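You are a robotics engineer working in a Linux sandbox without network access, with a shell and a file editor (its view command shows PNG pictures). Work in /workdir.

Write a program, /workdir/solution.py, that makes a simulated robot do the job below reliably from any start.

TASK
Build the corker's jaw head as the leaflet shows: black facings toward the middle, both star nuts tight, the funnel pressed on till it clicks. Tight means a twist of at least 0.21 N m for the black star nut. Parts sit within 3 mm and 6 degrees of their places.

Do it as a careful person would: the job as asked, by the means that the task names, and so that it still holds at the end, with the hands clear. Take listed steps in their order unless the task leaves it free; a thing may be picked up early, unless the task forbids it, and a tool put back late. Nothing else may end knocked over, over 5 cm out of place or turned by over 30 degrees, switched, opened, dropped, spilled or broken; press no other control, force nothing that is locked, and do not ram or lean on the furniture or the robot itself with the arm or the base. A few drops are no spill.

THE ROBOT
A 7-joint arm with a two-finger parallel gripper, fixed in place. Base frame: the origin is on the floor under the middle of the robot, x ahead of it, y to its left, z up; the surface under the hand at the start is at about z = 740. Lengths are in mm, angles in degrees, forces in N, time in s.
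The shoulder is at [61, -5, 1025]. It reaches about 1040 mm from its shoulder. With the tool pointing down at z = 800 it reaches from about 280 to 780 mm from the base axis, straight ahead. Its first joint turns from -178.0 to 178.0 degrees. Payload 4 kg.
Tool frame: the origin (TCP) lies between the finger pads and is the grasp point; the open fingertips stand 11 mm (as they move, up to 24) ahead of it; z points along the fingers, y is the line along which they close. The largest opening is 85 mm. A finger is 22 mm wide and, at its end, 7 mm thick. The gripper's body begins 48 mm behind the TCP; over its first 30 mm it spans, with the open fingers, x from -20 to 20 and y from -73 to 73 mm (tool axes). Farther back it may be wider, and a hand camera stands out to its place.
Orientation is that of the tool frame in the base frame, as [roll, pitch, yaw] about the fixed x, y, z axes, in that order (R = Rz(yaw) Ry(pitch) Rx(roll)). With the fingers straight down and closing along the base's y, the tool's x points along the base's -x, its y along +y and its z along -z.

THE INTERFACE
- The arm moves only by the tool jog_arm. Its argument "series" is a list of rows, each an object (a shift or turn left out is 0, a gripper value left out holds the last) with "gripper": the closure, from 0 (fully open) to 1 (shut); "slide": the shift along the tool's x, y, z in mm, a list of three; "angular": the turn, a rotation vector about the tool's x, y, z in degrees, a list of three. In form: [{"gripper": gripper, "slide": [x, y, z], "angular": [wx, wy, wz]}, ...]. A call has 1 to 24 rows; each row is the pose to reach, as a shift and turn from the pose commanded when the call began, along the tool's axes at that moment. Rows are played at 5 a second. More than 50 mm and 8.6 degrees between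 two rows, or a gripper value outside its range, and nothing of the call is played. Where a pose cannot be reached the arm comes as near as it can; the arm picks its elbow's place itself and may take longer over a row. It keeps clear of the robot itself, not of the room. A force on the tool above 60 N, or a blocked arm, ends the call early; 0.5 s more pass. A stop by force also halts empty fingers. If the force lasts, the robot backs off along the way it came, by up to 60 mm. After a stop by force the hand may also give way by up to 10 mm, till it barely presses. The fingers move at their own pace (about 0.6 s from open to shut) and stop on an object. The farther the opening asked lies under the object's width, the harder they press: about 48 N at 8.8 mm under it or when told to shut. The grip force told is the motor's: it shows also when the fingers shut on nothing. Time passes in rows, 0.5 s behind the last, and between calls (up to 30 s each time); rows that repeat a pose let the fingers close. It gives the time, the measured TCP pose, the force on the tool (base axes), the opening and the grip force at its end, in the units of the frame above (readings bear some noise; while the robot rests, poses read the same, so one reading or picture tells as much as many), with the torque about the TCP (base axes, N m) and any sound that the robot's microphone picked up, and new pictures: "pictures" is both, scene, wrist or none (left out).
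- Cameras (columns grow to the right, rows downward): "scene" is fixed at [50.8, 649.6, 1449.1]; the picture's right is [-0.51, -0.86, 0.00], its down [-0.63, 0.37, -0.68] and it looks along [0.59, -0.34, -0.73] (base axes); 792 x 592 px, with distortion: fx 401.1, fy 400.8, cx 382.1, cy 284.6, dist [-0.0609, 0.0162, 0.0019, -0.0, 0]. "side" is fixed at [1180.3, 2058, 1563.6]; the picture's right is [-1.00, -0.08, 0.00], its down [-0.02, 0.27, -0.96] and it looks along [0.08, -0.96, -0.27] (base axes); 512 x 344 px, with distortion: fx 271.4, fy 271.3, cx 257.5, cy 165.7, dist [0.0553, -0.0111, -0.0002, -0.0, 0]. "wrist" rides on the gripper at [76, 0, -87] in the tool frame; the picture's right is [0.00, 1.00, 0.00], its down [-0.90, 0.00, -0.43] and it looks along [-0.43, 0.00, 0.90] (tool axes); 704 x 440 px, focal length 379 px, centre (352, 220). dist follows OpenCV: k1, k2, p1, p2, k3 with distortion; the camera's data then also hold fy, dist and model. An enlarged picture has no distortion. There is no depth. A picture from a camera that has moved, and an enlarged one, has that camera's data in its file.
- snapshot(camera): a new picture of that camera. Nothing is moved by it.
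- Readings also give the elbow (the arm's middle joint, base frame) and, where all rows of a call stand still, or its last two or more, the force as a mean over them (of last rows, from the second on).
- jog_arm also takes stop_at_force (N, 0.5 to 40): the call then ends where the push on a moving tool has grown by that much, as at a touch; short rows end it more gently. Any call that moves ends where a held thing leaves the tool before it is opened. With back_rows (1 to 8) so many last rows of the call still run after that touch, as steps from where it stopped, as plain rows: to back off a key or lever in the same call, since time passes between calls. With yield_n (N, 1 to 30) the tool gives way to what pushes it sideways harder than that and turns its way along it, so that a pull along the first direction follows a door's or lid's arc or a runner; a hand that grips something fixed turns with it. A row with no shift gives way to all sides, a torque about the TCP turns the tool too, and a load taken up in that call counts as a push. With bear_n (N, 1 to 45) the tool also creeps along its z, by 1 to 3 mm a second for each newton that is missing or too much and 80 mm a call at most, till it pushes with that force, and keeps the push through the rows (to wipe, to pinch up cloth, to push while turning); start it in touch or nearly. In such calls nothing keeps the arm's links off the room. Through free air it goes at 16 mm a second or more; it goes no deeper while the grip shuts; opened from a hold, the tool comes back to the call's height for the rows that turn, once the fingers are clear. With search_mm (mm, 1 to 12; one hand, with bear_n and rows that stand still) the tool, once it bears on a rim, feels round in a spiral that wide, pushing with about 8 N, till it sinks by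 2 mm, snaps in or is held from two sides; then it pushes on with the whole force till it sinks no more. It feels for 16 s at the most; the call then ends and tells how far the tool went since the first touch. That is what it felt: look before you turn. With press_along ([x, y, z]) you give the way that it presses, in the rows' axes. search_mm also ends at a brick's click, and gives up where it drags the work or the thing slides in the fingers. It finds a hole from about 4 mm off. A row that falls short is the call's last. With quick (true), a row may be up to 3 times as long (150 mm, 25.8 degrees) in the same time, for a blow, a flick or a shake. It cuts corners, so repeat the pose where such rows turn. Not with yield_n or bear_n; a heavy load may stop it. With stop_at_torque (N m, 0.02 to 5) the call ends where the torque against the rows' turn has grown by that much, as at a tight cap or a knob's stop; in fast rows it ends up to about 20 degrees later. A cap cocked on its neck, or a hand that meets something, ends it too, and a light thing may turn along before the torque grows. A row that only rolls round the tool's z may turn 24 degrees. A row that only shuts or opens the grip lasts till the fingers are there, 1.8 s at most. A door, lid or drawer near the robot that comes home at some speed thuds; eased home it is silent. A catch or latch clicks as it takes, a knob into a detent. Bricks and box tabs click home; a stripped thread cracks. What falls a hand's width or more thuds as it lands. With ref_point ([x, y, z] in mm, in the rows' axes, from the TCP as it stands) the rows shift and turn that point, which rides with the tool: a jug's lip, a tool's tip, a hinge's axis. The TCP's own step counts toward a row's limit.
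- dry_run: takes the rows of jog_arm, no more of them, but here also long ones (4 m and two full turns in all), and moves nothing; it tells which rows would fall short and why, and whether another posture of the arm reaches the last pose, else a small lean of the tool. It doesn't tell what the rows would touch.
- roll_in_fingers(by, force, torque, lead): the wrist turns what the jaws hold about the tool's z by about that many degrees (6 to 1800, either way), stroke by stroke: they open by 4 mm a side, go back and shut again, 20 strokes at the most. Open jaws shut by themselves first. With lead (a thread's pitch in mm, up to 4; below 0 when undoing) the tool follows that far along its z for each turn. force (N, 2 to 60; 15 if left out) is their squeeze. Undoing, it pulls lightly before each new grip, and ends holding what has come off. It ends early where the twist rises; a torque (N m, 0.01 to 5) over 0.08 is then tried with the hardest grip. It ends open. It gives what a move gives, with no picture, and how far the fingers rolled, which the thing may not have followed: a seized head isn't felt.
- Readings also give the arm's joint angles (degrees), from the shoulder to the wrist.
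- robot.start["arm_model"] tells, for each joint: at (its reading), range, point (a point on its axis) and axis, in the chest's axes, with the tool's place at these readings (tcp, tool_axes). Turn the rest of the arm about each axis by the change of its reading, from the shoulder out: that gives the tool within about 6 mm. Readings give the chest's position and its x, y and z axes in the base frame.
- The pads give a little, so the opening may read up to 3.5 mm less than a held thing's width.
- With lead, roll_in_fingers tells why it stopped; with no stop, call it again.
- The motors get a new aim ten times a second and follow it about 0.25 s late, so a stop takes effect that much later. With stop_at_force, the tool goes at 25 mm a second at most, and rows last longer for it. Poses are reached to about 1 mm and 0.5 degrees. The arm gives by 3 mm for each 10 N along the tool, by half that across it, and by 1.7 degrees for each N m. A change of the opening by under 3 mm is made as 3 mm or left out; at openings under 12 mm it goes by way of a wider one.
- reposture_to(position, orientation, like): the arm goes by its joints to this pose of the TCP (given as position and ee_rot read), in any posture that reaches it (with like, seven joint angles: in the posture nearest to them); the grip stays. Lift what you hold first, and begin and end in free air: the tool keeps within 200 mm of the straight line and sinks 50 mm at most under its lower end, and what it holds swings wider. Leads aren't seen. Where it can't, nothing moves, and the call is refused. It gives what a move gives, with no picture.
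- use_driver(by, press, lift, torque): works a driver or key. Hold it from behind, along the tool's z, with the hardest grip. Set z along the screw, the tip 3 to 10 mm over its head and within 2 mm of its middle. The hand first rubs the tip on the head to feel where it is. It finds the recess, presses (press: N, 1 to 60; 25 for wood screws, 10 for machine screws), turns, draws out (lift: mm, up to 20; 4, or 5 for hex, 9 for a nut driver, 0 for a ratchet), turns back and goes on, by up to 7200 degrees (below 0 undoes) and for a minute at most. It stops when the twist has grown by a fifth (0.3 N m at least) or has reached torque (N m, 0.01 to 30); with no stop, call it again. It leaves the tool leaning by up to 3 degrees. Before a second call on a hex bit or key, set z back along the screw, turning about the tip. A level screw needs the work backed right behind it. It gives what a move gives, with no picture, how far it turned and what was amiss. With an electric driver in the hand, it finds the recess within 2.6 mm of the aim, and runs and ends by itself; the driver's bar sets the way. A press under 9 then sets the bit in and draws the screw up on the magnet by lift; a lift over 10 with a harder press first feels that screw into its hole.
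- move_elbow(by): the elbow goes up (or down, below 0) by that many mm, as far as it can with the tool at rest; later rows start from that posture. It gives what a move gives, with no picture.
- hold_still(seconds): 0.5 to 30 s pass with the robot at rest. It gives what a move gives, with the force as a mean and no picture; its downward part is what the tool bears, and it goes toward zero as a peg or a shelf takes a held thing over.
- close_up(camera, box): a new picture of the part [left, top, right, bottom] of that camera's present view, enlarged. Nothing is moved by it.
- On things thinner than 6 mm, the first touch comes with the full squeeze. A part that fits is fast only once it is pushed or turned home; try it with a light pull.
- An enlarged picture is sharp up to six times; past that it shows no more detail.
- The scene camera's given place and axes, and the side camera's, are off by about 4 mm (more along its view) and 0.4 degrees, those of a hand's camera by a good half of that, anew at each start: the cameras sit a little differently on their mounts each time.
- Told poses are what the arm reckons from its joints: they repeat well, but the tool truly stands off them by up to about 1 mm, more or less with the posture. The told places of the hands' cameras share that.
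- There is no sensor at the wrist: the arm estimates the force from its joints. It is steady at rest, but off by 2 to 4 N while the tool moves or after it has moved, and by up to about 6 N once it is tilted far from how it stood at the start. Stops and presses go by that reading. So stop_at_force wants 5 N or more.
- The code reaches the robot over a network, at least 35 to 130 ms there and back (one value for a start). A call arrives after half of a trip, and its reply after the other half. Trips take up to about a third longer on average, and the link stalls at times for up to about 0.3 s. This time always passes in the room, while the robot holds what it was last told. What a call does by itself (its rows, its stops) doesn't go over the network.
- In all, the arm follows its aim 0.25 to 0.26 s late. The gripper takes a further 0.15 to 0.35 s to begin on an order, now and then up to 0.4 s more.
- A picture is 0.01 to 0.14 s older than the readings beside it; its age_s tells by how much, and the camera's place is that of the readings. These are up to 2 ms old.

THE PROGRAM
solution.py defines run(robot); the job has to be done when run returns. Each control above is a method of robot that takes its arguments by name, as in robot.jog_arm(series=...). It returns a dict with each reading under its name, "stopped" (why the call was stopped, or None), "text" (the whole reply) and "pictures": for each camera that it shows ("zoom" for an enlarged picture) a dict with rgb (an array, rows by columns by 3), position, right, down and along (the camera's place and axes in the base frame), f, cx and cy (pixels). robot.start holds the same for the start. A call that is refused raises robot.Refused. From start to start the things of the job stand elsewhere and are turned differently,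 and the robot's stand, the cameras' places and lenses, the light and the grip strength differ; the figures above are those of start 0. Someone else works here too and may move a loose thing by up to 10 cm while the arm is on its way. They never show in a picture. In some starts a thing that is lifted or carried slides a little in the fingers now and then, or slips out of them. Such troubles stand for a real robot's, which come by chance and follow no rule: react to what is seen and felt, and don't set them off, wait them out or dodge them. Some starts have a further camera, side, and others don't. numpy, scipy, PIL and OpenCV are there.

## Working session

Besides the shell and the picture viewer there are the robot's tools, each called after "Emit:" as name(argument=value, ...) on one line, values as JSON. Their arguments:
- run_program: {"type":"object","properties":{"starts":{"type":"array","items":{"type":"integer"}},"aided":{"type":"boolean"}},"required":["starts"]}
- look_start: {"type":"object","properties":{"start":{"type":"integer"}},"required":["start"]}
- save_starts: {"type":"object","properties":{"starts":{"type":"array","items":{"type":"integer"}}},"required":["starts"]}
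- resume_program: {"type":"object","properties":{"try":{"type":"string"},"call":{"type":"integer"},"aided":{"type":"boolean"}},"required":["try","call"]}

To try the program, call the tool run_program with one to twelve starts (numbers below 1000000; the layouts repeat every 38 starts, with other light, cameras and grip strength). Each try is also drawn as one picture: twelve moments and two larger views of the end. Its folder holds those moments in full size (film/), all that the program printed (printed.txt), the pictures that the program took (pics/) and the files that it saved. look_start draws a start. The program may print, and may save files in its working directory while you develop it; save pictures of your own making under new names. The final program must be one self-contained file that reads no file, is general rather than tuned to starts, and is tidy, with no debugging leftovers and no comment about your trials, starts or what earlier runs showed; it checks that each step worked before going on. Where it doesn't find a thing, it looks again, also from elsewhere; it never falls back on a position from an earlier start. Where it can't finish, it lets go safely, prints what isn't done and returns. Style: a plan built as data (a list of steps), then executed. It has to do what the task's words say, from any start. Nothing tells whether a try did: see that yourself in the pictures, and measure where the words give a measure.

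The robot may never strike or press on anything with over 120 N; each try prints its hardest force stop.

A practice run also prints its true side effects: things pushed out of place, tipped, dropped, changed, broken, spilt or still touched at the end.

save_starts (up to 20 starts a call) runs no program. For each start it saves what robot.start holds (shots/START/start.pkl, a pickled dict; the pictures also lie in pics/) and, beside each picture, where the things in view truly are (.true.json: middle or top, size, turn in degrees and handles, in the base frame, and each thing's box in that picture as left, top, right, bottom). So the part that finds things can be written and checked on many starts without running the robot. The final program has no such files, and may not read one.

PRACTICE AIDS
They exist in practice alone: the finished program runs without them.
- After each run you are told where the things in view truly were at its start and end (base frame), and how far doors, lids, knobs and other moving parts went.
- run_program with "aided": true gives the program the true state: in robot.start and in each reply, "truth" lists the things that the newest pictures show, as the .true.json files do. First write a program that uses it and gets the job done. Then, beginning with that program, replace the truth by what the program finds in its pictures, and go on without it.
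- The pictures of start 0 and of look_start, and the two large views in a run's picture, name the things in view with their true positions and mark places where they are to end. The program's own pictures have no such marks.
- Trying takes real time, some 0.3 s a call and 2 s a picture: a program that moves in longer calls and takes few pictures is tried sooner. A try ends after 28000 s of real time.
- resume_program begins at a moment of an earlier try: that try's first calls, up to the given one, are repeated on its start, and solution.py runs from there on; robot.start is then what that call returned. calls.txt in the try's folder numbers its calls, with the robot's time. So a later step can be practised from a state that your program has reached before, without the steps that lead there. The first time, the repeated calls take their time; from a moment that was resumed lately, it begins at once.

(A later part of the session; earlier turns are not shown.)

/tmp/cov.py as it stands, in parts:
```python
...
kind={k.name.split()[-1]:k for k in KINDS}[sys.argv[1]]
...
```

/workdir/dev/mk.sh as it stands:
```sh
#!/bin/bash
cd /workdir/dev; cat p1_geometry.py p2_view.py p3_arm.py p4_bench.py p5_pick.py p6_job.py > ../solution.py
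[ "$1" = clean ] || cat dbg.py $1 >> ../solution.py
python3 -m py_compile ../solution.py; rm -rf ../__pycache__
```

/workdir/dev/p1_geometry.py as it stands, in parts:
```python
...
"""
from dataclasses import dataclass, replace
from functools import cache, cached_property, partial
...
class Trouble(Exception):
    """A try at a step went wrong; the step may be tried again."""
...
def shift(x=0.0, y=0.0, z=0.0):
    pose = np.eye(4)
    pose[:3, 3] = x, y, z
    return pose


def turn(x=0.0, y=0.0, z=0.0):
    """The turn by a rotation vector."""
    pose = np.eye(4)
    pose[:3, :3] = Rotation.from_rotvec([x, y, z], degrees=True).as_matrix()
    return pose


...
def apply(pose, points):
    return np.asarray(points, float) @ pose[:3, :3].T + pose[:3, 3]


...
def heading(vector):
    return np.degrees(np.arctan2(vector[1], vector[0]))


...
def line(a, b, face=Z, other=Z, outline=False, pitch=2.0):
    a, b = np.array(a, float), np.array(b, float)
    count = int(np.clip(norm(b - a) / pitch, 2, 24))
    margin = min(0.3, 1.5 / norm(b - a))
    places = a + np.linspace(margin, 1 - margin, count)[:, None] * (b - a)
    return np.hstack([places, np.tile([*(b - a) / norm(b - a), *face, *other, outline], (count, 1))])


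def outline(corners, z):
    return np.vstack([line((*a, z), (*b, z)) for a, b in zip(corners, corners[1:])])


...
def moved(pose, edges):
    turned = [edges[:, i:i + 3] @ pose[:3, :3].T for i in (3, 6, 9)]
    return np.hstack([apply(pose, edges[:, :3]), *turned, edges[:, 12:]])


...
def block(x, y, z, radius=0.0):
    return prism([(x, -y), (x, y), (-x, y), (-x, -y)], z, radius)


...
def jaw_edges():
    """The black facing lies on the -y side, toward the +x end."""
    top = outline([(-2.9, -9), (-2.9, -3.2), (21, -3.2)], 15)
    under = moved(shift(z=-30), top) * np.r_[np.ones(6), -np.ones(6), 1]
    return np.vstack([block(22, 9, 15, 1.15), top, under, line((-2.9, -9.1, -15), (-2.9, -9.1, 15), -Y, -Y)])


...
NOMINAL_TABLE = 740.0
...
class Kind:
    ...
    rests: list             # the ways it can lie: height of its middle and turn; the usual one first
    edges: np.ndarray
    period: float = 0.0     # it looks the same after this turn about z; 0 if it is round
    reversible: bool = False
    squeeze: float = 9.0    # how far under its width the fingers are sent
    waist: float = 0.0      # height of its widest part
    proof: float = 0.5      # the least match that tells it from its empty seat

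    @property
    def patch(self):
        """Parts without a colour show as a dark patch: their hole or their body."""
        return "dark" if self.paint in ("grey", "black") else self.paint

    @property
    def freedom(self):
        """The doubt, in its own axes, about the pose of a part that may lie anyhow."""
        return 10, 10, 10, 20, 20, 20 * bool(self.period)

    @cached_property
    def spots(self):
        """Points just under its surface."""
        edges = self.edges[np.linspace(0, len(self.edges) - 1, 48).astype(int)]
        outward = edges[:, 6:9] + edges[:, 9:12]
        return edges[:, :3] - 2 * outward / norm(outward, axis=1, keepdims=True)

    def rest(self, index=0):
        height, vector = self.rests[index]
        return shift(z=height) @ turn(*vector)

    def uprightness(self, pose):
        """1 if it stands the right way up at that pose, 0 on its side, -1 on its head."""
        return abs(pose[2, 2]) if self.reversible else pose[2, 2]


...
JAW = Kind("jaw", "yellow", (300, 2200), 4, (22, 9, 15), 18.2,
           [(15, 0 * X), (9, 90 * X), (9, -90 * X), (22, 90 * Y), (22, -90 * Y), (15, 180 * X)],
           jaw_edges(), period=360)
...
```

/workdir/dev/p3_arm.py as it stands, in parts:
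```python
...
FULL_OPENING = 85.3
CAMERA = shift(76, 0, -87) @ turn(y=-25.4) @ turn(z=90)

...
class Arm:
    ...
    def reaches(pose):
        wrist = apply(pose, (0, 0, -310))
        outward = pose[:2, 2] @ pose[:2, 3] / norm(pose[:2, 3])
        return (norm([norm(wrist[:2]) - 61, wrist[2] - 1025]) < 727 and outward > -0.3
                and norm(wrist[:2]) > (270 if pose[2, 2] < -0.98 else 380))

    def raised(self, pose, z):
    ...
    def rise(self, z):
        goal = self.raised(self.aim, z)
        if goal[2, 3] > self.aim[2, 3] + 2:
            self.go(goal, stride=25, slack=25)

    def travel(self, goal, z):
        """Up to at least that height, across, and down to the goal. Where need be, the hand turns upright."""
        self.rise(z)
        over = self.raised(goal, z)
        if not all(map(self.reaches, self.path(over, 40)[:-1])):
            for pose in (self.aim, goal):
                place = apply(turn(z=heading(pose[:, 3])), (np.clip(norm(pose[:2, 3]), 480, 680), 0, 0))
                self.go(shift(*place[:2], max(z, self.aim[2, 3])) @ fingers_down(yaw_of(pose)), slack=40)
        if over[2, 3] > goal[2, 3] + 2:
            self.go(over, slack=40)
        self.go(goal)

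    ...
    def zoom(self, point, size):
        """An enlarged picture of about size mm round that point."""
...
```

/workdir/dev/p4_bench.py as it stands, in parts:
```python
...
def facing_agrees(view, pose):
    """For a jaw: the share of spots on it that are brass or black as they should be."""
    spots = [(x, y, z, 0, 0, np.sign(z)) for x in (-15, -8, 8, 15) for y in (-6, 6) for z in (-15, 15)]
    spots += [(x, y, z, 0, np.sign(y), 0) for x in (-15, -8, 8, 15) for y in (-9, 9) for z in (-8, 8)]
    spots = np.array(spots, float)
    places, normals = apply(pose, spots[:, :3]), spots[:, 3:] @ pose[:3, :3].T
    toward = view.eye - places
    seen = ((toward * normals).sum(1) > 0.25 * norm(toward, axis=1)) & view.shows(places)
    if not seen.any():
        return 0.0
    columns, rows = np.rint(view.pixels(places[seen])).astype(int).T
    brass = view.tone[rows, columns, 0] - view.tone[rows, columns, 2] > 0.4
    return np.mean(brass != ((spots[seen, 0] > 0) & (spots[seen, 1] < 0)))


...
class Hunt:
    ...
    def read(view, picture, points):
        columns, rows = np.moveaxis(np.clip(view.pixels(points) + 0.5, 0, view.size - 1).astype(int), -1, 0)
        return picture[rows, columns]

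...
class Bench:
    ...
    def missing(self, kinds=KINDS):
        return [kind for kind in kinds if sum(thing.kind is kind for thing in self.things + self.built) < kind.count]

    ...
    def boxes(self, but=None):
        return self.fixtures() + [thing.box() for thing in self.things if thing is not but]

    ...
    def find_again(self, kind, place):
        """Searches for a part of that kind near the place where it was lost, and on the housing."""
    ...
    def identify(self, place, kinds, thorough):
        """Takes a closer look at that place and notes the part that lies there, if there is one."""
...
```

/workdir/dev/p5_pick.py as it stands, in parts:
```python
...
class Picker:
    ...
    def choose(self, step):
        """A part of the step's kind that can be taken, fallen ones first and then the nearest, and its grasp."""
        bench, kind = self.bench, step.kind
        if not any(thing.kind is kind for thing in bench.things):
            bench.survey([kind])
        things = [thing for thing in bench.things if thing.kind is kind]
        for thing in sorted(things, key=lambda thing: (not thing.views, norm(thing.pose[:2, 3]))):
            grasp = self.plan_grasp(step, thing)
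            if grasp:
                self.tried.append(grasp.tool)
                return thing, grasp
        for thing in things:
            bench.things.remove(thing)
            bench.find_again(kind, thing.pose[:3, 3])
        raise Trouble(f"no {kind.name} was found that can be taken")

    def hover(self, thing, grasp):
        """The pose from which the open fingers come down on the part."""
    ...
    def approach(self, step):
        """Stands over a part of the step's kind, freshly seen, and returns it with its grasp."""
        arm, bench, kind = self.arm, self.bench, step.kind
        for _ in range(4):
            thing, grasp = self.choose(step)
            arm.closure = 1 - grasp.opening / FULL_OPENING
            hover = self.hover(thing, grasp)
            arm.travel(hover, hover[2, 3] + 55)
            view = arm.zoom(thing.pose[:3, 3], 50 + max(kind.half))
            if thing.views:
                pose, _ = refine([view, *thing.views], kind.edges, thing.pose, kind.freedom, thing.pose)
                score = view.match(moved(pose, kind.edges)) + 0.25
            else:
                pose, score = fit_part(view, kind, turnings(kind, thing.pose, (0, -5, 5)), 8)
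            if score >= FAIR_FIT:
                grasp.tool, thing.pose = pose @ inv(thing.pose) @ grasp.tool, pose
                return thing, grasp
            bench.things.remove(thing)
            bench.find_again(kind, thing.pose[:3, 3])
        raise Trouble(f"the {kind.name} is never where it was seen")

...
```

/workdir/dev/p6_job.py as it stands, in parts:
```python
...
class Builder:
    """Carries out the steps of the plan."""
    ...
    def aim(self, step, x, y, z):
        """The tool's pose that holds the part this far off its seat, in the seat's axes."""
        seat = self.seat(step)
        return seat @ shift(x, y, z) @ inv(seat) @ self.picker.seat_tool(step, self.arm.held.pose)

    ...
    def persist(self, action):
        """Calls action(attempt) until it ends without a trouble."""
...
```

```bash
cd /workdir/dev; python3 - <<'E'
import re
def sub(f,a,b):
    s=open(f).read(); assert s.count(a)==1,(f,a,s.count(a)); open(f,'w').write(s.replace(a,b))
sub('p1_geometry.py','''    """The black facing lies on the -y side, toward the +x end."""
    top = outline([(-2.9, -9), (-2.9, -3.2), (21, -3.2)], 15)
    under = moved(shift(z=-30), top) * np.r_[np.ones(6), -np.ones(6), 1]
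    return np.vstack([block(22, 9, 15, 1.15), top, under, line((-2.9, -9.1, -15), (-2.9, -9.1, 15), -Y, -Y)])
''','''    """The black facing lies on the -y side, toward the +x end, and shows as a strip on the top."""
    strip = outline([(-2.9, -9), (-2.9, -3.2), (21, -3.2)], 15)
    return np.vstack([block(22, 9, 15, 1.15), strip, line((-2.9, -9.1, -15), (-2.9, -9.1, 15), -Y, -Y)])
''')
sub('p4_bench.py','''    """For a jaw: the share of spots on it that are brass or black as they should be."""
    spots = [(x, y, z, 0, 0, np.sign(z)) for x in (-15, -8, 8, 15) for y in (-6, 6) for z in (-15, 15)]
    spots += [(x, y, z, 0, np.sign(y), 0) for x in (-15, -8, 8, 15) for y in (-9, 9) for z in (-8, 8)]
''','''    """For a jaw: the share of spots on it that are brass or black as they should be; the top strip is a must."""
    spots = [(x, y, z, 0, 0, np.sign(z)) for x in (-15, -8, 3, 9, 15) for y in (-6, 6) for z in (-15, 15)]
    spots += [(x, y, z, 0, np.sign(y), 0) for x in (-15, -8, 8, 15) for y in (-9, 9) for z in (-8, 8)]
''')
sub('p4_bench.py','''    return np.mean(brass != ((spots[seen, 0] > 0) & (spots[seen, 1] < 0)))
''','''    x, y, z = spots[seen, :3].T
    black = (x > 0) & (y < 0) & (z > -15)
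    strip = brass[black & (z == 15)]
    return 0.0 if len(strip) and strip.all() else np.mean(brass != black)
''')
sub('p5_pick.py','''            view = arm.zoom(thing.pose[:3, 3], 50 + max(kind.half))
''','''            view = arm.zoom(thing.pose[:3, 3], 50 + max(kind.half))
            view.blockers = [(pose, half - 1) for pose, half in bench.boxes(but=thing)]
''')
sub('p5_pick.py','''                return thing, grasp
            bench.things.remove(thing)
            bench.find_again(kind, thing.pose[:3, 3])
        raise Trouble(f"the {kind.name} is never where it was seen")
''','''                return thing, grasp
            bench.things.remove(thing)
            if kind is JAW and not thing.views:
                bench.identify(thing.pose[:3, 3], [kind], thorough=True)
            bench.find_again(kind, thing.pose[:3, 3])
        raise Trouble(f"the {kind.name} is never where it was seen")
''')
sub('p3_arm.py','''        wrist = apply(pose, (0, 0, -310))
        outward = pose[:2, 2] @ pose[:2, 3] / norm(pose[:2, 3])
        return (norm([norm(wrist[:2]) - 61, wrist[2] - 1025]) < 727 and outward > -0.3
                and norm(wrist[:2]) > (270 if pose[2, 2] < -0.98 else 380))
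''','''        """Whether the arm gets there with its elbow up and its wrist neither straight nor folded."""
        wrist = apply(pose, -HAND_LENGTH * Z)
        radius = norm(wrist[:2])
        span = radius + 1j * wrist[2] - SHOULDER
        if abs(span) > UPPER_ARM + FOREARM - 7 or radius < (270 if pose[2, 2] < -0.98 else 380):
            return False
        droop = np.arccos((abs(span) ** 2 + FOREARM ** 2 - UPPER_ARM ** 2) / (2 * abs(span) * FOREARM))
        fingers = pose[:2, 2] @ wrist[:2] / radius + 1j * pose[2, 2]
        bent = fingers * np.exp(1j * (droop - np.angle(span)))
        return fingers.real > -0.3 and bent.real > -0.3 and bent.imag < -0.2
''')
sub('p3_arm.py','''CAMERA = shift''','''SHOULDER = 61 + 1025j           # outward and upward, as a complex number
UPPER_ARM, FOREARM, HAND_LENGTH = 420.0, 314.0, 310.0
CAMERA = shift''')
sub('p3_arm.py','''    def travel(self, goal, z):
        """Up to at least that height, across, and down to the goal. Where need be, the hand turns upright."""
        self.rise(z)
''','''    @property
    def flipped(self):
        """Whether the shoulder or the wrist has flipped over, so that joints would run into their limits."""
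        _, shoulder, upper_arm, _, forearm, wrist, _ = self.reading["joint angles"]
        return min(shoulder, wrist) < 0 or max(abs(upper_arm), abs(forearm)) > 110

    def unflip(self):
        """Takes the arm to its plain posture, high over the table, by one of the ways that it accepts."""
        self.rise(NOMINAL_TABLE + 240)
        bearing = heading(self.aim[:, 3])
        for radius, spin in product((520, 440, 600), (0, 90, -90)):
            place = apply(turn(z=bearing), (radius, 0, NOMINAL_TABLE + 310))
            with suppress(self.robot.Refused):
                self.reading = self.robot.reposture_to(position=place.tolist(), orientation=[180, 0, bearing + spin],
                                                       like=[bearing, 22, 0, 78, 0, 80, spin])
                self.aim = self.tool
                return

    def travel(self, goal, z):
        """Up to at least that height, across, and down to the goal. Where need be, the hand turns upright."""
        self.rise(z)
        if self.flipped:
            self.unflip()
''')
sub('p1_geometry.py','from dataclasses','from contextlib import suppress\nfrom dataclasses')
E
cat > x4.py <<'E'

# practice only: stops after the survey
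def carry_out(self, plan):
    self.persist(self.prepare)
    print(len(self.bench.things), [k.name for k in self.bench.missing()], self.arm.reading['joint angles'])
Builder.carry_out = carry_out
E
./mk.sh x4.py; sed -n 1,60p /tmp/cov.py
```

```text
import sys,time; sys.path.insert(0,'/workdir')
exec(open('/workdir/solution.py').read())
class R: start={'position':[525,-138,1022],'ee_rot':[180,0,180],'width':85,'joint angles':[0]*7}
rng=np.random.default_rng(int(sys.argv[2]))
kind={k.name.split()[-1]:k for k in KINDS}[sys.argv[1]]
step=[s for s in PLAN if s.kind is kind][-1]
res=[];ts=[]
for trial in range(16):
    b=Builder(R); bench=b.bench; bench.bare[:]=True; bench.housing=shift(rng.choice([570,620]),rng.choice([0,50,100]),775)@turn(z=0)
    bench.built=PLAN[:PLAN.index(step)]
    idx=rng.integers(len(kind.rests)) if kind is not SPRING else 1
    a=rng.uniform(0,360); pose=shift(*bench.housing[:2,3],740)@shift(*apply(turn(z=a),170*X))@turn(z=rng.uniform(0,360))@kind.rest(idx)
    gauge=bench.clearance_gauge()
    while gauge(apply(pose,kind.edges[:,:3]))>1.5: pose=shift(*apply(turn(z=a),-X))@pose
    t=Thing(kind,pose); bench.things=[t]; t0=time.time(); g=b.picker.plan_grasp(step,t); ts.append(time.time()-t0)
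    res.append('-' if g is None else ('F' if g.final else str(setting_lean(Thing(kind,inv(g.tool)@pose))[0])))
print(kind.name,''.join(res),'max %.0fs mean %.0fs'%(max(ts),np.mean(ts)))
```

Emit:
run_program(starts=[46,82], aided=true)

```text
start 46: the program ran to its end; ended at 80 s after 69 calls; force stops 0; side effects: none; picture: runs/026_start46/film.png
truly, at the start (base frame, mm): outlet bush middle [566.0, 29.0, 746.0], turned -164.0 degrees; brass corker jaw middle [716.0, 339.0, 755.0], turned -28.0 degrees; red jaw spring middle [476.0, -152.0, 754.0], turned 76.0 degrees; brass corker jaw middle [699.0, 547.0, 755.0], turned -37.0 degrees; red jaw spring middle [577.0, -57.0, 754.0], turned -127.0 degrees; brass corker jaw middle [529.0, 465.0, 755.0], turned 58.0 degrees; red jaw spring middle [500.0, -9.0, 754.0], turned -158.0 degrees; brass corker jaw middle [452.0, 228.0, 755.0], turned 123.0 degrees; red jaw spring middle [692.0, 200.0, 754.0], turned 26.0 degrees; jaw cover middle [658.0, -51.0, 756.0], turned -83.0 degrees; black star nut middle [742.0, -35.0, 748.0], turned 45.0 degrees; black star nut middle [569.0, -124.0, 748.0], turned 80.0 degrees; cork guide funnel middle [432.0, 343.0, 757.0], turned -22.0 degrees; plate rest middle [658.0, -51.0, 746.0], turned -83.0 degrees; jaw housing middle [570.0, 200.0, 776.0], turned -90.0 degrees
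truly, at the end (base frame, mm): outlet bush middle [566.0, 29.0, 746.0], turned -164.0 degrees; brass corker jaw middle [716.0, 339.0, 755.0], turned -28.0 degrees; red jaw spring middle [476.0, -152.0, 754.0], turned 76.0 degrees; brass corker jaw middle [699.0, 547.0, 755.0], turned -37.0 degrees; red jaw spring middle [577.0, -57.0, 754.0], turned -127.0 degrees; brass corker jaw middle [529.0, 465.0, 755.0], turned 58.0 degrees; red jaw spring middle [500.0, -9.0, 754.0], turned -158.0 degrees; brass corker jaw middle [452.0, 228.0, 755.0], turned 123.0 degrees; red jaw spring middle [692.0, 200.0, 754.0], turned 26.0 degrees; jaw cover middle [658.0, -51.0, 756.0], turned -83.0 degrees; black star nut middle [742.0, -35.0, 748.0], turned 45.0 degrees; black star nut middle [569.0, -124.0, 748.0], turned 80.0 degrees; cork guide funnel middle [432.0, 343.0, 757.0], turned -22.0 degrees; plate rest middle [658.0, -51.0, 746.0], turned -83.0 degrees; jaw housing middle [570.0, 200.0, 776.0], turned -90.0 degrees
13 [] [28.6, 43.5, -13.9, 57.4, 14.9, 50.4, -10.5]

start 82: the program ran to its end; ended at 63 s after 51 calls; force stops 0; side effects: none; picture: runs/026_start82/film.png
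truly, at the start (base frame, mm): outlet bush middle [353.0, 373.0, 746.0], turned 117.0 degrees; brass corker jaw middle [769.0, 108.0, 755.0], turned 60.0 degrees; red jaw spring middle [577.0, -293.0, 754.0], turned -20.0 degrees; brass corker jaw middle [764.0, 235.0, 755.0], turned -83.0 degrees; red jaw spring middle [606.0, 257.0, 754.0], turned -101.0 degrees; brass corker jaw middle [415.0, 315.0, 755.0], turned 16.0 degrees; red jaw spring middle [762.0, 32.0, 754.0], turned 147.0 degrees; brass corker jaw middle [746.0, 370.0, 755.0], turned 61.0 degrees; red jaw spring middle [509.0, 158.0, 754.0], turned 28.0 degrees; jaw cover middle [640.0, -178.0, 756.0], turned -90.0 degrees; black star nut middle [556.0, -159.0, 748.0], turned 124.0 degrees; black star nut middle [515.0, -56.0, 748.0], turned 84.0 degrees; cork guide funnel middle [445.0, 162.0, 757.0], turned 81.0 degrees; plate rest middle [640.0, -178.0, 746.0], turned -90.0 degrees; jaw housing middle [620.0, 100.0, 776.0], turned -90.0 degrees
truly, at the end (base frame, mm): outlet bush middle [353.0, 373.0, 746.0], turned 117.0 degrees; brass corker jaw middle [769.0, 108.0, 755.0], turned 60.0 degrees; red jaw spring middle [577.0, -293.0, 754.0], turned -20.0 degrees; brass corker jaw middle [764.0, 235.0, 755.0], turned -83.0 degrees; red jaw spring middle [606.0, 257.0, 754.0], turned -101.0 degrees; brass corker jaw middle [415.0, 315.0, 755.0], turned 16.0 degrees; red jaw spring middle [762.0, 32.0, 754.0], turned 147.0 degrees; brass corker jaw middle [746.0, 370.0, 755.0], turned 61.0 degrees; red jaw spring middle [509.0, 158.0, 754.0], turned 28.0 degrees; jaw cover middle [640.0, -178.0, 756.0], turned -90.0 degrees; black star nut middle [556.0, -159.0, 748.0], turned 124.0 degrees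; black star nut middle [515.0, -56.0, 748.0], turned 84.0 degrees; cork guide funnel middle [445.0, 162.0, 757.0], turned 81.0 degrees; jaw housing middle [620.0, 100.0, 776.0], turned -90.0 degrees; plate rest middle [640.0, -178.0, 746.0], turned -90.0 degrees
13 [] [-27.1, 32.3, -4.2, 64.5, 1.5, 68.4, 1.4]
```

```bash
cd /workdir; for d in runs/026*; do head -3 $d/log.txt | cut -c1-330; grep -c repo $d/log.txt; done; for k in bush jaw spring cover nut funnel; do python3 /tmp/cov.py $k 1 & done; wait
```

```text
   . 1 repo 0 {'position': [514.1745812402895, -77.61765267239703, 1049.9999999999998], 'orientation': [180, 0, np.float64(-8.584318229344916)], 'like': [np.float64(-8.584318229344916), 22, 0, 78, 0, 80, 0]} [514.3, -77.7, 1049.8] [179.9, 0.1, -8.5] F [1.1, 0.9, 0.1] T -0.02 w 85.3 0.0 t 7 q [-9, 21, 1, 79, 0, 79, 1] 
   . 2 jog_ 5  [594.7, 83.9, 1045.4] [-179.9, -10.1, 8.1] F [0.9, -1.4, 0.1] T -0.01 w 85.3 0.0 t 9 q [5, 25, -5, 75, 2, 69, -2] 
   . 4 jog_ 4  [576.5, 200.8, 965.9] [179.7, -0.1, 19.1] F [0.0, -0.4, -0.4] T -0.09 w 85.3 0.1 t 11 q [17, 37, -7, 69, 5, 74, -5] 
1
   . 1 repo 0 {'position': [514.091314946788, -78.16725590861253, 1050.0], 'orientation': [180, 0, np.float64(-8.645566867386712)], 'like': [np.float64(-8.645566867386712), 22, 0, 78, 0, 80, 0]} [514.3, -78.3, 1049.8] [-179.9, 0.1, -8.8] F [0.2, -0.2, 0.7] T 0.05 w 85.0 0.1 t 7 q [-9, 21, 0, 79, 0, 79, 1] 
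   . 2 jog_ 5  [593.4, 82.5, 1045.8] [180.0, -9.9, 8.1] F [-0.3, 1.1, 0.5] T -0.18 w 85.0 0.1 t 10 q [5, 25, -5, 75, 2, 69, -2] 
   . 4 jog_ 3  [621.3, 102.1, 964.8] [179.9, -0.2, 9.7] F [-0.2, -0.1, 1.0] T 0.01 w 85.0 0.0 t 12 q [7, 39, -5, 65, 3, 75, -2] 
1
cover FF-FFFF0FFF0FFFF max 2s mean 0s
funnel 1F11FF12F01F10F1 max 3s mean 1s
jaw 11100111101F10F1 max 6s mean 2s
outlet bush 1F11FFF1F1FF0100 max 13s mean 2s
spring 11111111111-1111 max 7s mean 3s
star nut 1211FF21212F1101 max 10s mean 3s
```

```bash
cd /workdir; dev/mk.sh; cat > dev/chk.py <<'E'
"""Checks end states of runs from the saved reports."""
import sys,glob,os
for d in sorted(glob.glob(f'/workdir/runs/{sys.argv[1]}*')): print(d, sorted(os.listdir(d)))
E
python3 dev/chk.py 026
```

```text
/workdir/runs/026_start46 ['calls.txt', 'film', 'film.png', 'log.txt', 'pics', 'printed.txt', 'solution.py', 'views.json']
/workdir/runs/026_start82 ['calls.txt', 'film', 'film.png', 'log.txt', 'pics', 'printed.txt', 'solution.py', 'views.json']
```

Emit:
run_program(starts=[46,48,49,51,52,53,54,55,56,57,76,77], aided=true)

```text
start 46: the program ran to its end; ended at 995 s after 532 calls; force stops 0; side effects: none; picture: runs/027_start46/film.png
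truly, at the start (base frame, mm): outlet bush middle [566.0, 29.0, 746.0], turned -164.0 degrees; brass corker jaw middle [716.0, 339.0, 755.0], turned -28.0 degrees; red jaw spring middle [476.0, -152.0, 754.0], turned 76.0 degrees; brass corker jaw middle [699.0, 547.0, 755.0], turned -37.0 degrees; red jaw spring middle [577.0, -57.0, 754.0], turned -127.0 degrees; brass corker jaw middle [529.0, 465.0, 755.0], turned 58.0 degrees; red jaw spring middle [500.0, -9.0, 754.0], turned -158.0 degrees; brass corker jaw middle [452.0, 228.0, 755.0], turned 123.0 degrees; red jaw spring middle [692.0, 200.0, 754.0], turned 26.0 degrees; jaw cover middle [658.0, -51.0, 756.0], turned -83.0 degrees; black star nut middle [742.0, -35.0, 748.0], turned 45.0 degrees; black star nut middle [569.0, -124.0, 748.0], turned 80.0 degrees; cork guide funnel middle [432.0, 343.0, 757.0], turned -22.0 degrees; plate rest middle [658.0, -51.0, 746.0], turned -83.0 degrees; jaw housing middle [570.0, 200.0, 776.0], turned -90.0 degrees
truly, at the end (base frame, mm): outlet bush middle [571.0, 200.0, 755.0], turned -165.0 degrees; brass corker jaw middle [548.0, 190.0, 776.0], turned 90.0 degrees; brass corker jaw middle [580.0, 177.0, 776.0], turned 180.0 degrees; red jaw spring middle [530.0, 191.0, 775.0], turned -127.0 degrees; brass corker jaw middle [561.0, 222.0, 776.0], turned 0.0 degrees; red jaw spring middle [611.0, 209.0, 775.0], turned -158.0 degrees; brass corker jaw middle [593.0, 209.0, 776.0], turned -90.0 degrees; red jaw spring middle [580.0, 159.0, 775.0], turned 100.0 degrees; jaw cover middle [571.0, 200.0, 795.0], turned -90.0 degrees; black star nut middle [570.0, 123.0, 807.0], turned -39.0 degrees; black star nut middle [571.0, 275.0, 807.0], turned -98.0 degrees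; cork guide funnel middle [571.0, 200.0, 810.0], turned -67.0 degrees; plate rest middle [658.0, -51.0, 746.0], turned -83.0 degrees; jaw housing middle [570.0, 199.0, 776.0], turned -90.0 degrees
309 the star nut slipped out of the fingers
378 the star nut slipped out of the fingers

start 48: the program ran to its end; ended at 850 s after 415 calls; force stops 0; side effects: none; picture: runs/027_start48/film.png
truly, at the start (base frame, mm): outlet bush middle [508.0, -79.0, 746.0], turned -31.0 degrees; brass corker jaw middle [674.0, 177.0, 755.0], turned 16.0 degrees; red jaw spring middle [457.0, -185.0, 754.0], turned -74.0 degrees; brass corker jaw middle [417.0, 27.0, 755.0], turned 78.0 degrees; red jaw spring middle [728.0, -1.0, 754.0], turned -17.0 degrees; brass corker jaw middle [398.0, 150.0, 755.0], turned -122.0 degrees; red jaw spring middle [470.0, -236.0, 754.0], turned -17.0 degrees; brass corker jaw middle [592.0, 334.0, 755.0], turned -24.0 degrees; red jaw spring middle [411.0, -307.0, 754.0], turned 46.0 degrees; jaw cover middle [616.0, -238.0, 756.0], turned -100.0 degrees; black star nut middle [702.0, -99.0, 748.0], turned -169.0 degrees; black star nut middle [464.0, -291.0, 748.0], turned -142.0 degrees; cork guide funnel middle [592.0, 228.0, 757.0], turned 157.0 degrees; plate rest middle [616.0, -238.0, 746.0], turned -100.0 degrees
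truly, at the end (base frame, mm): outlet bush middle [571.0, 50.0, 755.0], turned -93.0 degrees; brass corker jaw middle [579.0, 28.0, 776.0], turned 180.0 degrees; red jaw spring middle [610.0, 59.0, 775.0], turned -44.0 degrees; brass corker jaw middle [561.0, 73.0, 776.0], turned 0.0 degrees; brass corker jaw middle [592.0, 59.0, 776.0], turned -90.0 degrees; red jaw spring middle [530.0, 42.0, 775.0], turned 13.0 degrees; brass corker jaw middle [548.0, 41.0, 776.0], turned 89.0 degrees; jaw cover middle [570.0, 51.0, 795.0], turned -91.0 degrees; black star nut middle [570.0, -26.0, 807.0], turned 19.0 degrees; black star nut middle [571.0, 126.0, 807.0], turned 79.0 degrees; cork guide funnel middle [570.0, 51.0, 810.0], turned 141.0 degrees; jaw housing middle [570.0, 50.0, 776.0], turned -90.0 degrees; plate rest middle [616.0, -238.0, 746.0], turned -100.0 degrees
84 the jaw slipped out of the fingers

start 49: the program ran to its end; ended at 917 s after 445 calls; force stops 0; side effects: none; picture: runs/027_start49/film.png
truly, at the start (base frame, mm): outlet bush middle [674.0, 525.0, 746.0], turned 165.0 degrees; brass corker jaw middle [434.0, 457.0, 755.0], turned 130.0 degrees; red jaw spring middle [471.0, 203.0, 754.0], turned -49.0 degrees; brass corker jaw middle [603.0, 407.0, 755.0], turned -118.0 degrees; red jaw spring middle [681.0, 210.0, 754.0], turned 144.0 degrees; brass corker jaw middle [603.0, 515.0, 755.0], turned -25.0 degrees; red jaw spring middle [733.0, -127.0, 754.0], turned -38.0 degrees; brass corker jaw middle [645.0, 303.0, 755.0], turned -126.0 degrees; red jaw spring middle [695.0, 108.0, 754.0], turned -149.0 degrees; jaw cover middle [659.0, -98.0, 756.0], turned -94.0 degrees; black star nut middle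 [494.0, -56.0, 748.0], turned 11.0 degrees; black star nut middle [435.0, -279.0, 748.0], turned 175.0 degrees; cork guide funnel middle [687.0, 383.0, 757.0], turned -177.0 degrees; jaw housing middle [570.0, 150.0, 776.0], turned -90.0 degrees; leaflet middle [874.0, 169.0, 873.0], turned -86.0 degrees
truly, at the end (base frame, mm): outlet bush middle [571.0, 150.0, 755.0], turned -135.0 degrees; brass corker jaw middle [593.0, 159.0, 776.0], turned -90.0 degrees; red jaw spring middle [610.0, 159.0, 775.0], turned -80.0 degrees; brass corker jaw middle [548.0, 141.0, 776.0], turned 89.0 degrees; red jaw spring middle [531.0, 141.0, 775.0], turned 129.0 degrees; brass corker jaw middle [579.0, 128.0, 776.0], turned 180.0 degrees; brass corker jaw middle [562.0, 172.0, 776.0], turned 0.0 degrees; jaw cover middle [571.0, 151.0, 795.0], turned -90.0 degrees; black star nut middle [571.0, 226.0, 807.0], turned -159.0 degrees; black star nut middle [570.0, 74.0, 807.0], turned 19.0 degrees; cork guide funnel middle [571.0, 151.0, 810.0], turned 153.0 degrees; jaw housing middle [570.0, 150.0, 776.0], turned -90.0 degrees; plate rest middle [659.0, -98.0, 746.0], turned -94.0 degrees

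start 51: the program ran to its end; ended at 889 s after 426 calls; force stops 0; side effects: none; picture: runs/027_start51/film.png
truly, at the start (base frame, mm): outlet bush middle [621.0, 272.0, 746.0], turned 85.0 degrees; brass corker jaw middle [500.0, 317.0, 755.0], turned -76.0 degrees; red jaw spring middle [525.0, -48.0, 754.0], turned -8.0 degrees; brass corker jaw middle [703.0, 429.0, 755.0], turned -98.0 degrees; red jaw spring middle [703.0, -44.0, 754.0], turned 52.0 degrees; brass corker jaw middle [691.0, 39.0, 755.0], turned -176.0 degrees; red jaw spring middle [487.0, -101.0, 754.0], turned -144.0 degrees; brass corker jaw middle [693.0, 219.0, 755.0], turned 150.0 degrees; red jaw spring middle [421.0, 208.0, 754.0], turned 9.0 degrees; jaw cover middle [605.0, -128.0, 756.0], turned -75.0 degrees; black star nut middle [569.0, -308.0, 748.0], turned 105.0 degrees; black star nut middle [449.0, -221.0, 748.0], turned -151.0 degrees; cork guide funnel middle [654.0, 332.0, 757.0], turned -173.0 degrees; jaw housing middle [570.0, 100.0, 776.0], turned -90.0 degrees
truly, at the end (base frame, mm): outlet bush middle [570.0, 100.0, 755.0], turned 50.0 degrees; brass corker jaw middle [592.0, 109.0, 776.0], turned -90.0 degrees; red jaw spring middle [530.0, 91.0, 775.0], turned -9.0 degrees; brass corker jaw middle [579.0, 78.0, 776.0], turned 179.0 degrees; brass corker jaw middle [561.0, 122.0, 776.0], turned 0.0 degrees; red jaw spring middle [561.0, 140.0, 775.0], turned 140.0 degrees; brass corker jaw middle [547.0, 91.0, 776.0], turned 89.0 degrees; red jaw spring middle [610.0, 108.0, 775.0], turned -20.0 degrees; jaw cover middle [570.0, 99.0, 795.0], turned -90.0 degrees; black star nut middle [569.0, 24.0, 807.0], turned -38.0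 degrees; black star nut middle [570.0, 176.0, 807.0], turned 83.0 degrees; cork guide funnel middle [570.0, 99.0, 810.0], turned 157.0 degrees; jaw housing middle [570.0, 100.0, 776.0], turned -90.0 degrees; plate rest middle [605.0, -128.0, 746.0], turned -75.0 degrees; leaflet middle [875.0, 131.0, 873.0], turned -80.0 degrees

start 52: the program ran to its end; ended at 977 s after 502 calls; force stops 0; side effects: none; picture: runs/027_start52/film.png
truly, at the start (base frame, mm): outlet bush middle [709.0, 376.0, 746.0], turned -12.0 degrees; brass corker jaw middle [472.0, 391.0, 755.0], turned 157.0 degrees; red jaw spring middle [671.0, 56.0, 754.0], turned -33.0 degrees; brass corker jaw middle [741.0, 265.0, 755.0], turned 52.0 degrees; red jaw spring middle [596.0, -113.0, 754.0], turned 153.0 degrees; brass corker jaw middle [696.0, 117.0, 755.0], turned -118.0 degrees; red jaw spring middle [485.0, -194.0, 754.0], turned -133.0 degrees; brass corker jaw middle [360.0, 239.0, 755.0], turned 55.0 degrees; red jaw spring middle [791.0, 87.0, 754.0], turned -50.0 degrees; jaw cover middle [742.0, -123.0, 756.0], turned -112.0 degrees; black star nut middle [425.0, 96.0, 748.0], turned -109.0 degrees; black star nut middle [431.0, -28.0, 748.0], turned 52.0 degrees; cork guide funnel middle [544.0, 444.0, 757.0], turned -102.0 degrees
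truly, at the end (base frame, mm): outlet bush middle [571.0, 150.0, 755.0], turned -47.0 degrees; brass corker jaw middle [561.0, 173.0, 776.0], turned -1.0 degrees; red jaw spring middle [609.0, 158.0, 775.0], turned -48.0 degrees; brass corker jaw middle [579.0, 128.0, 776.0], turned 180.0 degrees; red jaw spring middle [530.0, 142.0, 775.0], turned 79.0 degrees; brass corker jaw middle [548.0, 141.0, 776.0], turned 90.0 degrees; red jaw spring middle [562.0, 191.0, 775.0], turned 62.0 degrees; brass corker jaw middle [592.0, 159.0, 776.0], turned -91.0 degrees; red jaw spring middle [579.0, 110.0, 775.0], turned 40.0 degrees; jaw cover middle [570.0, 150.0, 795.0], turned 90.0 degrees; black star nut middle [569.0, 74.0, 807.0], turned 79.0 degrees; black star nut middle [571.0, 226.0, 807.0], turned -99.0 degrees; cork guide funnel middle [570.0, 150.0, 810.0], turned -148.0 degrees; jaw housing middle [570.0, 150.0, 776.0], turned -90.0 degrees; plate rest middle [742.0, -123.0, 746.0], turned -112.0 degrees
207 the spring slid in the fingers
226 the spring slid in the fingers
245 the spring slid in the fingers

start 53: the program ran to its end; ended at 914 s after 461 calls; force stops 0; side effects: none; picture: runs/027_start53/film.png
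truly, at the start (base frame, mm): outlet bush middle [524.0, 149.0, 746.0], turned 101.0 degrees; brass corker jaw middle [482.0, 386.0, 755.0], turned -96.0 degrees; red jaw spring middle [586.0, -73.0, 754.0], turned 66.0 degrees; brass corker jaw middle [764.0, 406.0, 755.0], turned 100.0 degrees; red jaw spring middle [752.0, 11.0, 754.0], turned 158.0 degrees; brass corker jaw middle [477.0, 245.0, 755.0], turned -119.0 degrees; red jaw spring middle [418.0, 9.0, 754.0], turned 59.0 degrees; brass corker jaw middle [664.0, 368.0, 755.0], turned 175.0 degrees; red jaw spring middle [507.0, 85.0, 754.0], turned -175.0 degrees; jaw cover middle [698.0, -264.0, 756.0], turned -72.0 degrees; black star nut middle [434.0, 67.0, 748.0], turned 144.0 degrees; black star nut middle [453.0, -70.0, 748.0], turned -70.0 degrees; cork guide funnel middle [772.0, 129.0, 757.0], turned -75.0 degrees; jaw housing middle [620.0, 50.0, 776.0], turned -90.0 degrees; plate rest middle [698.0, -264.0, 746.0], turned -72.0 degrees
truly, at the end (base frame, mm): outlet bush middle [620.0, 49.0, 756.0], turned 75.0 degrees; brass corker jaw middle [610.0, 71.0, 776.0], turned 0.0 degrees; red jaw spring middle [579.0, 41.0, 775.0], turned -25.0 degrees; brass corker jaw middle [628.0, 28.0, 776.0], turned 180.0 degrees; brass corker jaw middle [642.0, 59.0, 776.0], turned -90.0 degrees; red jaw spring middle [659.0, 59.0, 775.0], turned 59.0 degrees; brass corker jaw middle [597.0, 40.0, 776.0], turned 90.0 degrees; jaw cover middle [620.0, 50.0, 795.0], turned -90.0 degrees; black star nut middle [619.0, 125.0, 807.0], turned -39.0 degrees; black star nut middle [619.0, -27.0, 807.0], turned -50.0 degrees; cork guide funnel middle [620.0, 50.0, 810.0], turned -90.0 degrees; jaw housing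 middle [619.0, 49.0, 776.0], turned -90.0 degrees; plate rest middle [698.0, -264.0, 746.0], turned -72.0 degrees

start 54: the program ran to its end; ended at 859 s after 426 calls; force stops 0; side effects: none; picture: runs/027_start54/film.png
truly, at the start (base frame, mm): outlet bush middle [429.0, 301.0, 746.0], turned -73.0 degrees; brass corker jaw middle [672.0, 241.0, 755.0], turned 157.0 degrees; red jaw spring middle [518.0, -109.0, 754.0], turned 175.0 degrees; brass corker jaw middle [573.0, 258.0, 755.0], turned 20.0 degrees; red jaw spring middle [686.0, -391.0, 754.0], turned 134.0 degrees; brass corker jaw middle [768.0, 105.0, 755.0], turned 148.0 degrees; red jaw spring middle [755.0, 165.0, 754.0], turned -125.0 degrees; brass corker jaw middle [474.0, 119.0, 755.0], turned 44.0 degrees; red jaw spring middle [485.0, -255.0, 754.0], turned 140.0 degrees; jaw cover middle [630.0, -192.0, 756.0], turned -69.0 degrees; black star nut middle [758.0, -43.0, 748.0], turned -94.0 degrees; black star nut middle [750.0, -385.0, 748.0], turned 167.0 degrees; cork guide funnel middle [630.0, 336.0, 757.0], turned -100.0 degrees; jaw housing middle [620.0, 50.0, 776.0], turned -90.0 degrees
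truly, at the end (base frame, mm): outlet bush middle [621.0, 50.0, 755.0], turned -106.0 degrees; brass corker jaw middle [598.0, 41.0, 776.0], turned 90.0 degrees; red jaw spring middle [659.0, 58.0, 775.0], turned -171.0 degrees; brass corker jaw middle [611.0, 72.0, 776.0], turned -1.0 degrees; brass corker jaw middle [629.0, 28.0, 776.0], turned 179.0 degrees; red jaw spring middle [580.0, 41.0, 775.0], turned -140.0 degrees; brass corker jaw middle [642.0, 59.0, 776.0], turned -90.0 degrees; jaw cover middle [620.0, 51.0, 795.0], turned -90.0 degrees; black star nut middle [621.0, 126.0, 807.0], turned 81.0 degrees; black star nut middle [619.0, -26.0, 807.0], turned 17.0 degrees; cork guide funnel middle [620.0, 51.0, 810.0], turned -131.0 degrees; jaw housing middle [620.0, 50.0, 776.0], turned -91.0 degrees; plate rest middle [630.0, -192.0, 746.0], turned -69.0 degrees

start 55: the program ran to its end; ended at 865 s after 454 calls; force stops 0; side effects: none; picture: runs/027_start55/film.png
truly, at the start (base frame, mm): outlet bush middle [670.0, 23.0, 746.0], turned 129.0 degrees; brass corker jaw middle [502.0, 186.0, 755.0], turned -22.0 degrees; red jaw spring middle [431.0, 106.0, 754.0], turned -60.0 degrees; brass corker jaw middle [463.0, 340.0, 755.0], turned -151.0 degrees; red jaw spring middle [481.0, -393.0, 754.0], turned -35.0 degrees; brass corker jaw middle [711.0, 11.0, 755.0], turned -93.0 degrees; red jaw spring middle [757.0, 95.0, 754.0], turned -175.0 degrees; brass corker jaw middle [617.0, 295.0, 755.0], turned 6.0 degrees; red jaw spring middle [627.0, -385.0, 754.0], turned -83.0 degrees; jaw cover middle [615.0, -233.0, 756.0], turned -71.0 degrees; black star nut middle [731.0, -157.0, 748.0], turned 58.0 degrees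; black star nut middle [392.0, -194.0, 748.0], turned -153.0 degrees; cork guide funnel middle [675.0, 240.0, 757.0], turned 4.0 degrees; jaw housing middle [570.0, 50.0, 776.0], turned -90.0 degrees
truly, at the end (base frame, mm): outlet bush middle [571.0, 50.0, 755.0], turned 135.0 degrees; brass corker jaw middle [593.0, 59.0, 776.0], turned -90.0 degrees; red jaw spring middle [610.0, 59.0, 775.0], turned -82.0 degrees; brass corker jaw middle [561.0, 72.0, 776.0], turned -1.0 degrees; brass corker jaw middle [579.0, 27.0, 776.0], turned 180.0 degrees; brass corker jaw middle [548.0, 41.0, 776.0], turned 90.0 degrees; red jaw spring middle [531.0, 41.0, 775.0], turned -45.0 degrees; jaw cover middle [571.0, 50.0, 795.0], turned -91.0 degrees; black star nut middle [570.0, -26.0, 807.0], turned -99.0 degrees; black star nut middle [571.0, 126.0, 807.0], turned 19.0 degrees; cork guide funnel middle [571.0, 50.0, 810.0], turned -11.0 degrees; jaw housing middle [570.0, 50.0, 776.0], turned -90.0 degrees; plate rest middle [615.0, -233.0, 746.0], turned -71.0 degrees
311 the star nut slipped out of the fingers

start 56: the program ran to its end; ended at 856 s after 424 calls; force stops 0; side effects: none; picture: runs/027_start56/film.png
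truly, at the start (base frame, mm): outlet bush middle [452.0, 116.0, 746.0], turned -40.0 degrees; brass corker jaw middle [613.0, 295.0, 755.0], turned 121.0 degrees; red jaw spring middle [602.0, -59.0, 754.0], turned 68.0 degrees; brass corker jaw middle [496.0, 328.0, 755.0], turned 78.0 degrees; red jaw spring middle [462.0, -113.0, 754.0], turned -127.0 degrees; brass corker jaw middle [422.0, 476.0, 755.0], turned -33.0 degrees; red jaw spring middle [673.0, 265.0, 754.0], turned 35.0 degrees; brass corker jaw middle [386.0, 222.0, 755.0], turned 87.0 degrees; red jaw spring middle [661.0, 116.0, 754.0], turned -28.0 degrees; jaw cover middle [698.0, -135.0, 756.0], turned -113.0 degrees; black star nut middle [551.0, -247.0, 748.0], turned -86.0 degrees; black star nut middle [414.0, 22.0, 748.0], turned -157.0 degrees; cork guide funnel middle [640.0, 469.0, 757.0], turned -52.0 degrees; jaw housing middle [570.0, 100.0, 776.0], turned -90.0 degrees
truly, at the end (base frame, mm): outlet bush middle [571.0, 100.0, 755.0], turned -46.0 degrees; brass corker jaw middle [579.0, 77.0, 776.0], turned -180.0 degrees; red jaw spring middle [609.0, 108.0, 775.0], turned 67.0 degrees; brass corker jaw middle [561.0, 122.0, 776.0], turned -1.0 degrees; red jaw spring middle [530.0, 91.0, 775.0], turned -128.0 degrees; brass corker jaw middle [548.0, 91.0, 776.0], turned 90.0 degrees; brass corker jaw middle [591.0, 109.0, 776.0], turned -91.0 degrees; jaw cover middle [570.0, 100.0, 795.0], turned 89.0 degrees; black star nut middle [569.0, 24.0, 807.0], turned 141.0 degrees; black star nut middle [571.0, 176.0, 807.0], turned 21.0 degrees; cork guide funnel middle [570.0, 100.0, 810.0], turned -81.0 degrees; jaw housing middle [570.0, 100.0, 776.0], turned -90.0 degrees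; plate rest middle [698.0, -135.0, 746.0], turned -113.0 degrees
177 the spring slid in the fingers

start 57: the program ran to its end; ended at 940 s after 471 calls; force stops 0; side effects: none; picture: runs/027_start57/film.png
truly, at the start (base frame, mm): outlet bush middle [572.0, 217.0, 746.0], turned -143.0 degrees; brass corker jaw middle [775.0, 263.0, 755.0], turned 174.0 degrees; red jaw spring middle [818.0, -222.0, 754.0], turned 99.0 degrees; brass corker jaw middle [697.0, 198.0, 755.0], turned 48.0 degrees; red jaw spring middle [574.0, -174.0, 754.0], turned 169.0 degrees; brass corker jaw middle [769.0, 126.0, 755.0], turned 120.0 degrees; red jaw spring middle [513.0, -74.0, 754.0], turned -68.0 degrees; brass corker jaw middle [730.0, 374.0, 755.0], turned 61.0 degrees; red jaw spring middle [664.0, -294.0, 754.0], turned 81.0 degrees; jaw cover middle [709.0, -158.0, 756.0], turned -104.0 degrees; black star nut middle [760.0, -17.0, 748.0], turned 36.0 degrees; black star nut middle [587.0, -353.0, 748.0], turned 60.0 degrees; cork guide funnel middle [636.0, 270.0, 757.0], turned 4.0 degrees
truly, at the end (base frame, mm): outlet bush middle [620.0, 49.0, 755.0], turned -163.0 degrees; brass corker jaw middle [598.0, 41.0, 776.0], turned 89.0 degrees; brass corker jaw middle [642.0, 59.0, 776.0], turned -91.0 degrees; brass corker jaw middle [611.0, 72.0, 776.0], turned 0.0 degrees; red jaw spring middle [659.0, 58.0, 775.0], turned -54.0 degrees; brass corker jaw middle [629.0, 27.0, 776.0], turned 179.0 degrees; red jaw spring middle [580.0, 41.0, 775.0], turned 115.0 degrees; jaw cover middle [620.0, 50.0, 795.0], turned 90.0 degrees; black star nut middle [619.0, -27.0, 807.0], turned -101.0 degrees; black star nut middle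 [620.0, 125.0, 807.0], turned 98.0 degrees; cork guide funnel middle [620.0, 50.0, 810.0], turned -96.0 degrees; jaw housing middle [620.0, 49.0, 776.0], turned -90.0 degrees; plate rest middle [709.0, -158.0, 746.0], turned -104.0 degrees
418 the funnel slipped out of the fingers

start 76: the program ran to its end; ended at 854 s after 423 calls; force stops 0; side effects: none; picture: runs/027_start76/film.png
truly, at the start (base frame, mm): outlet bush middle [704.0, 241.0, 746.0], turned 126.0 degrees; brass corker jaw middle [502.0, 332.0, 755.0], turned 124.0 degrees; red jaw spring middle [735.0, -326.0, 754.0], turned 149.0 degrees; brass corker jaw middle [394.0, 181.0, 755.0], turned -136.0 degrees; red jaw spring middle [722.0, -198.0, 754.0], turned 32.0 degrees; brass corker jaw middle [433.0, 107.0, 755.0], turned 76.0 degrees; red jaw spring middle [599.0, -174.0, 754.0], turned -77.0 degrees; brass corker jaw middle [684.0, 340.0, 755.0], turned 39.0 degrees; red jaw spring middle [479.0, 40.0, 754.0], turned 42.0 degrees; jaw cover middle [658.0, -250.0, 756.0], turned -90.0 degrees; black star nut middle [420.0, 17.0, 748.0], turned 64.0 degrees; black star nut middle [397.0, -156.0, 748.0], turned -119.0 degrees; cork guide funnel middle [719.0, 97.0, 757.0], turned -28.0 degrees; plate rest middle [658.0, -250.0, 746.0], turned -90.0 degrees; jaw housing middle [570.0, 0.0, 776.0], turned -90.0 degrees
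truly, at the end (base frame, mm): outlet bush middle [570.0, -1.0, 755.0], turned 107.0 degrees; brass corker jaw middle [548.0, -9.0, 776.0], turned 89.0 degrees; brass corker jaw middle [592.0, 9.0, 776.0], turned -91.0 degrees; red jaw spring middle [530.0, -9.0, 775.0], turned 45.0 degrees; brass corker jaw middle [561.0, 22.0, 776.0], turned 0.0 degrees; brass corker jaw middle [579.0, -22.0, 776.0], turned 179.0 degrees; red jaw spring middle [610.0, 9.0, 775.0], turned 41.0 degrees; jaw cover middle [570.0, 0.0, 795.0], turned -90.0 degrees; black star nut middle [570.0, 76.0, 807.0], turned -98.0 degrees; black star nut middle [569.0, -76.0, 807.0], turned 78.0 degrees; cork guide funnel middle [570.0, 0.0, 810.0], turned -44.0 degrees; jaw housing middle [570.0, 0.0, 776.0], turned -90.0 degrees; plate rest middle [658.0, -250.0, 746.0], turned -90.0 degrees; leaflet middle [890.0, 31.0, 873.0], turned -93.0 degrees
152 the jaw slipped out of the fingers

start 77: the program ran to its end; ended at 888 s after 434 calls; force stops 0; side effects: none; picture: runs/027_start77/film.png
truly, at the start (base frame, mm): outlet bush middle [754.0, 163.0, 746.0], turned -85.0 degrees; brass corker jaw middle [519.0, 180.0, 755.0], turned 106.0 degrees; red jaw spring middle [432.0, 96.0, 754.0], turned 118.0 degrees; brass corker jaw middle [616.0, 285.0, 755.0], turned 34.0 degrees; red jaw spring middle [513.0, -68.0, 754.0], turned 61.0 degrees; brass corker jaw middle [693.0, 292.0, 755.0], turned -58.0 degrees; red jaw spring middle [473.0, 117.0, 754.0], turned 170.0 degrees; brass corker jaw middle [824.0, 240.0, 755.0], turned 44.0 degrees; red jaw spring middle [650.0, -201.0, 754.0], turned 28.0 degrees; jaw cover middle [738.0, -117.0, 756.0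], turned -80.0 degrees; black star nut middle [563.0, -229.0, 748.0], turned -110.0 degrees; black star nut middle [685.0, -251.0, 748.0], turned 93.0 degrees; cork guide funnel middle [757.0, 59.0, 757.0], turned 152.0 degrees; jaw housing middle [620.0, 100.0, 776.0], turned -90.0 degrees
truly, at the end (base frame, mm): outlet bush middle [621.0, 100.0, 755.0], turned 165.0 degrees; brass corker jaw middle [642.0, 109.0, 776.0], turned -90.0 degrees; red jaw spring middle [660.0, 109.0, 775.0], turned 102.0 degrees; brass corker jaw middle [611.0, 122.0, 776.0], turned -1.0 degrees; red jaw spring middle [580.0, 92.0, 775.0], turned 59.0 degrees; brass corker jaw middle [598.0, 91.0, 776.0], turned 90.0 degrees; brass corker jaw middle [629.0, 78.0, 776.0], turned 180.0 degrees; jaw cover middle [619.0, 99.0, 795.0], turned -91.0 degrees; black star nut middle [621.0, 176.0, 807.0], turned 141.0 degrees; black star nut middle [619.0, 24.0, 807.0], turned -158.0 degrees; cork guide funnel middle [619.0, 99.0, 810.0], turned 151.0 degrees; jaw housing middle [620.0, 100.0, 776.0], turned -91.0 degrees; plate rest middle [738.0, -117.0, 746.0], turned -80.0 degrees
```

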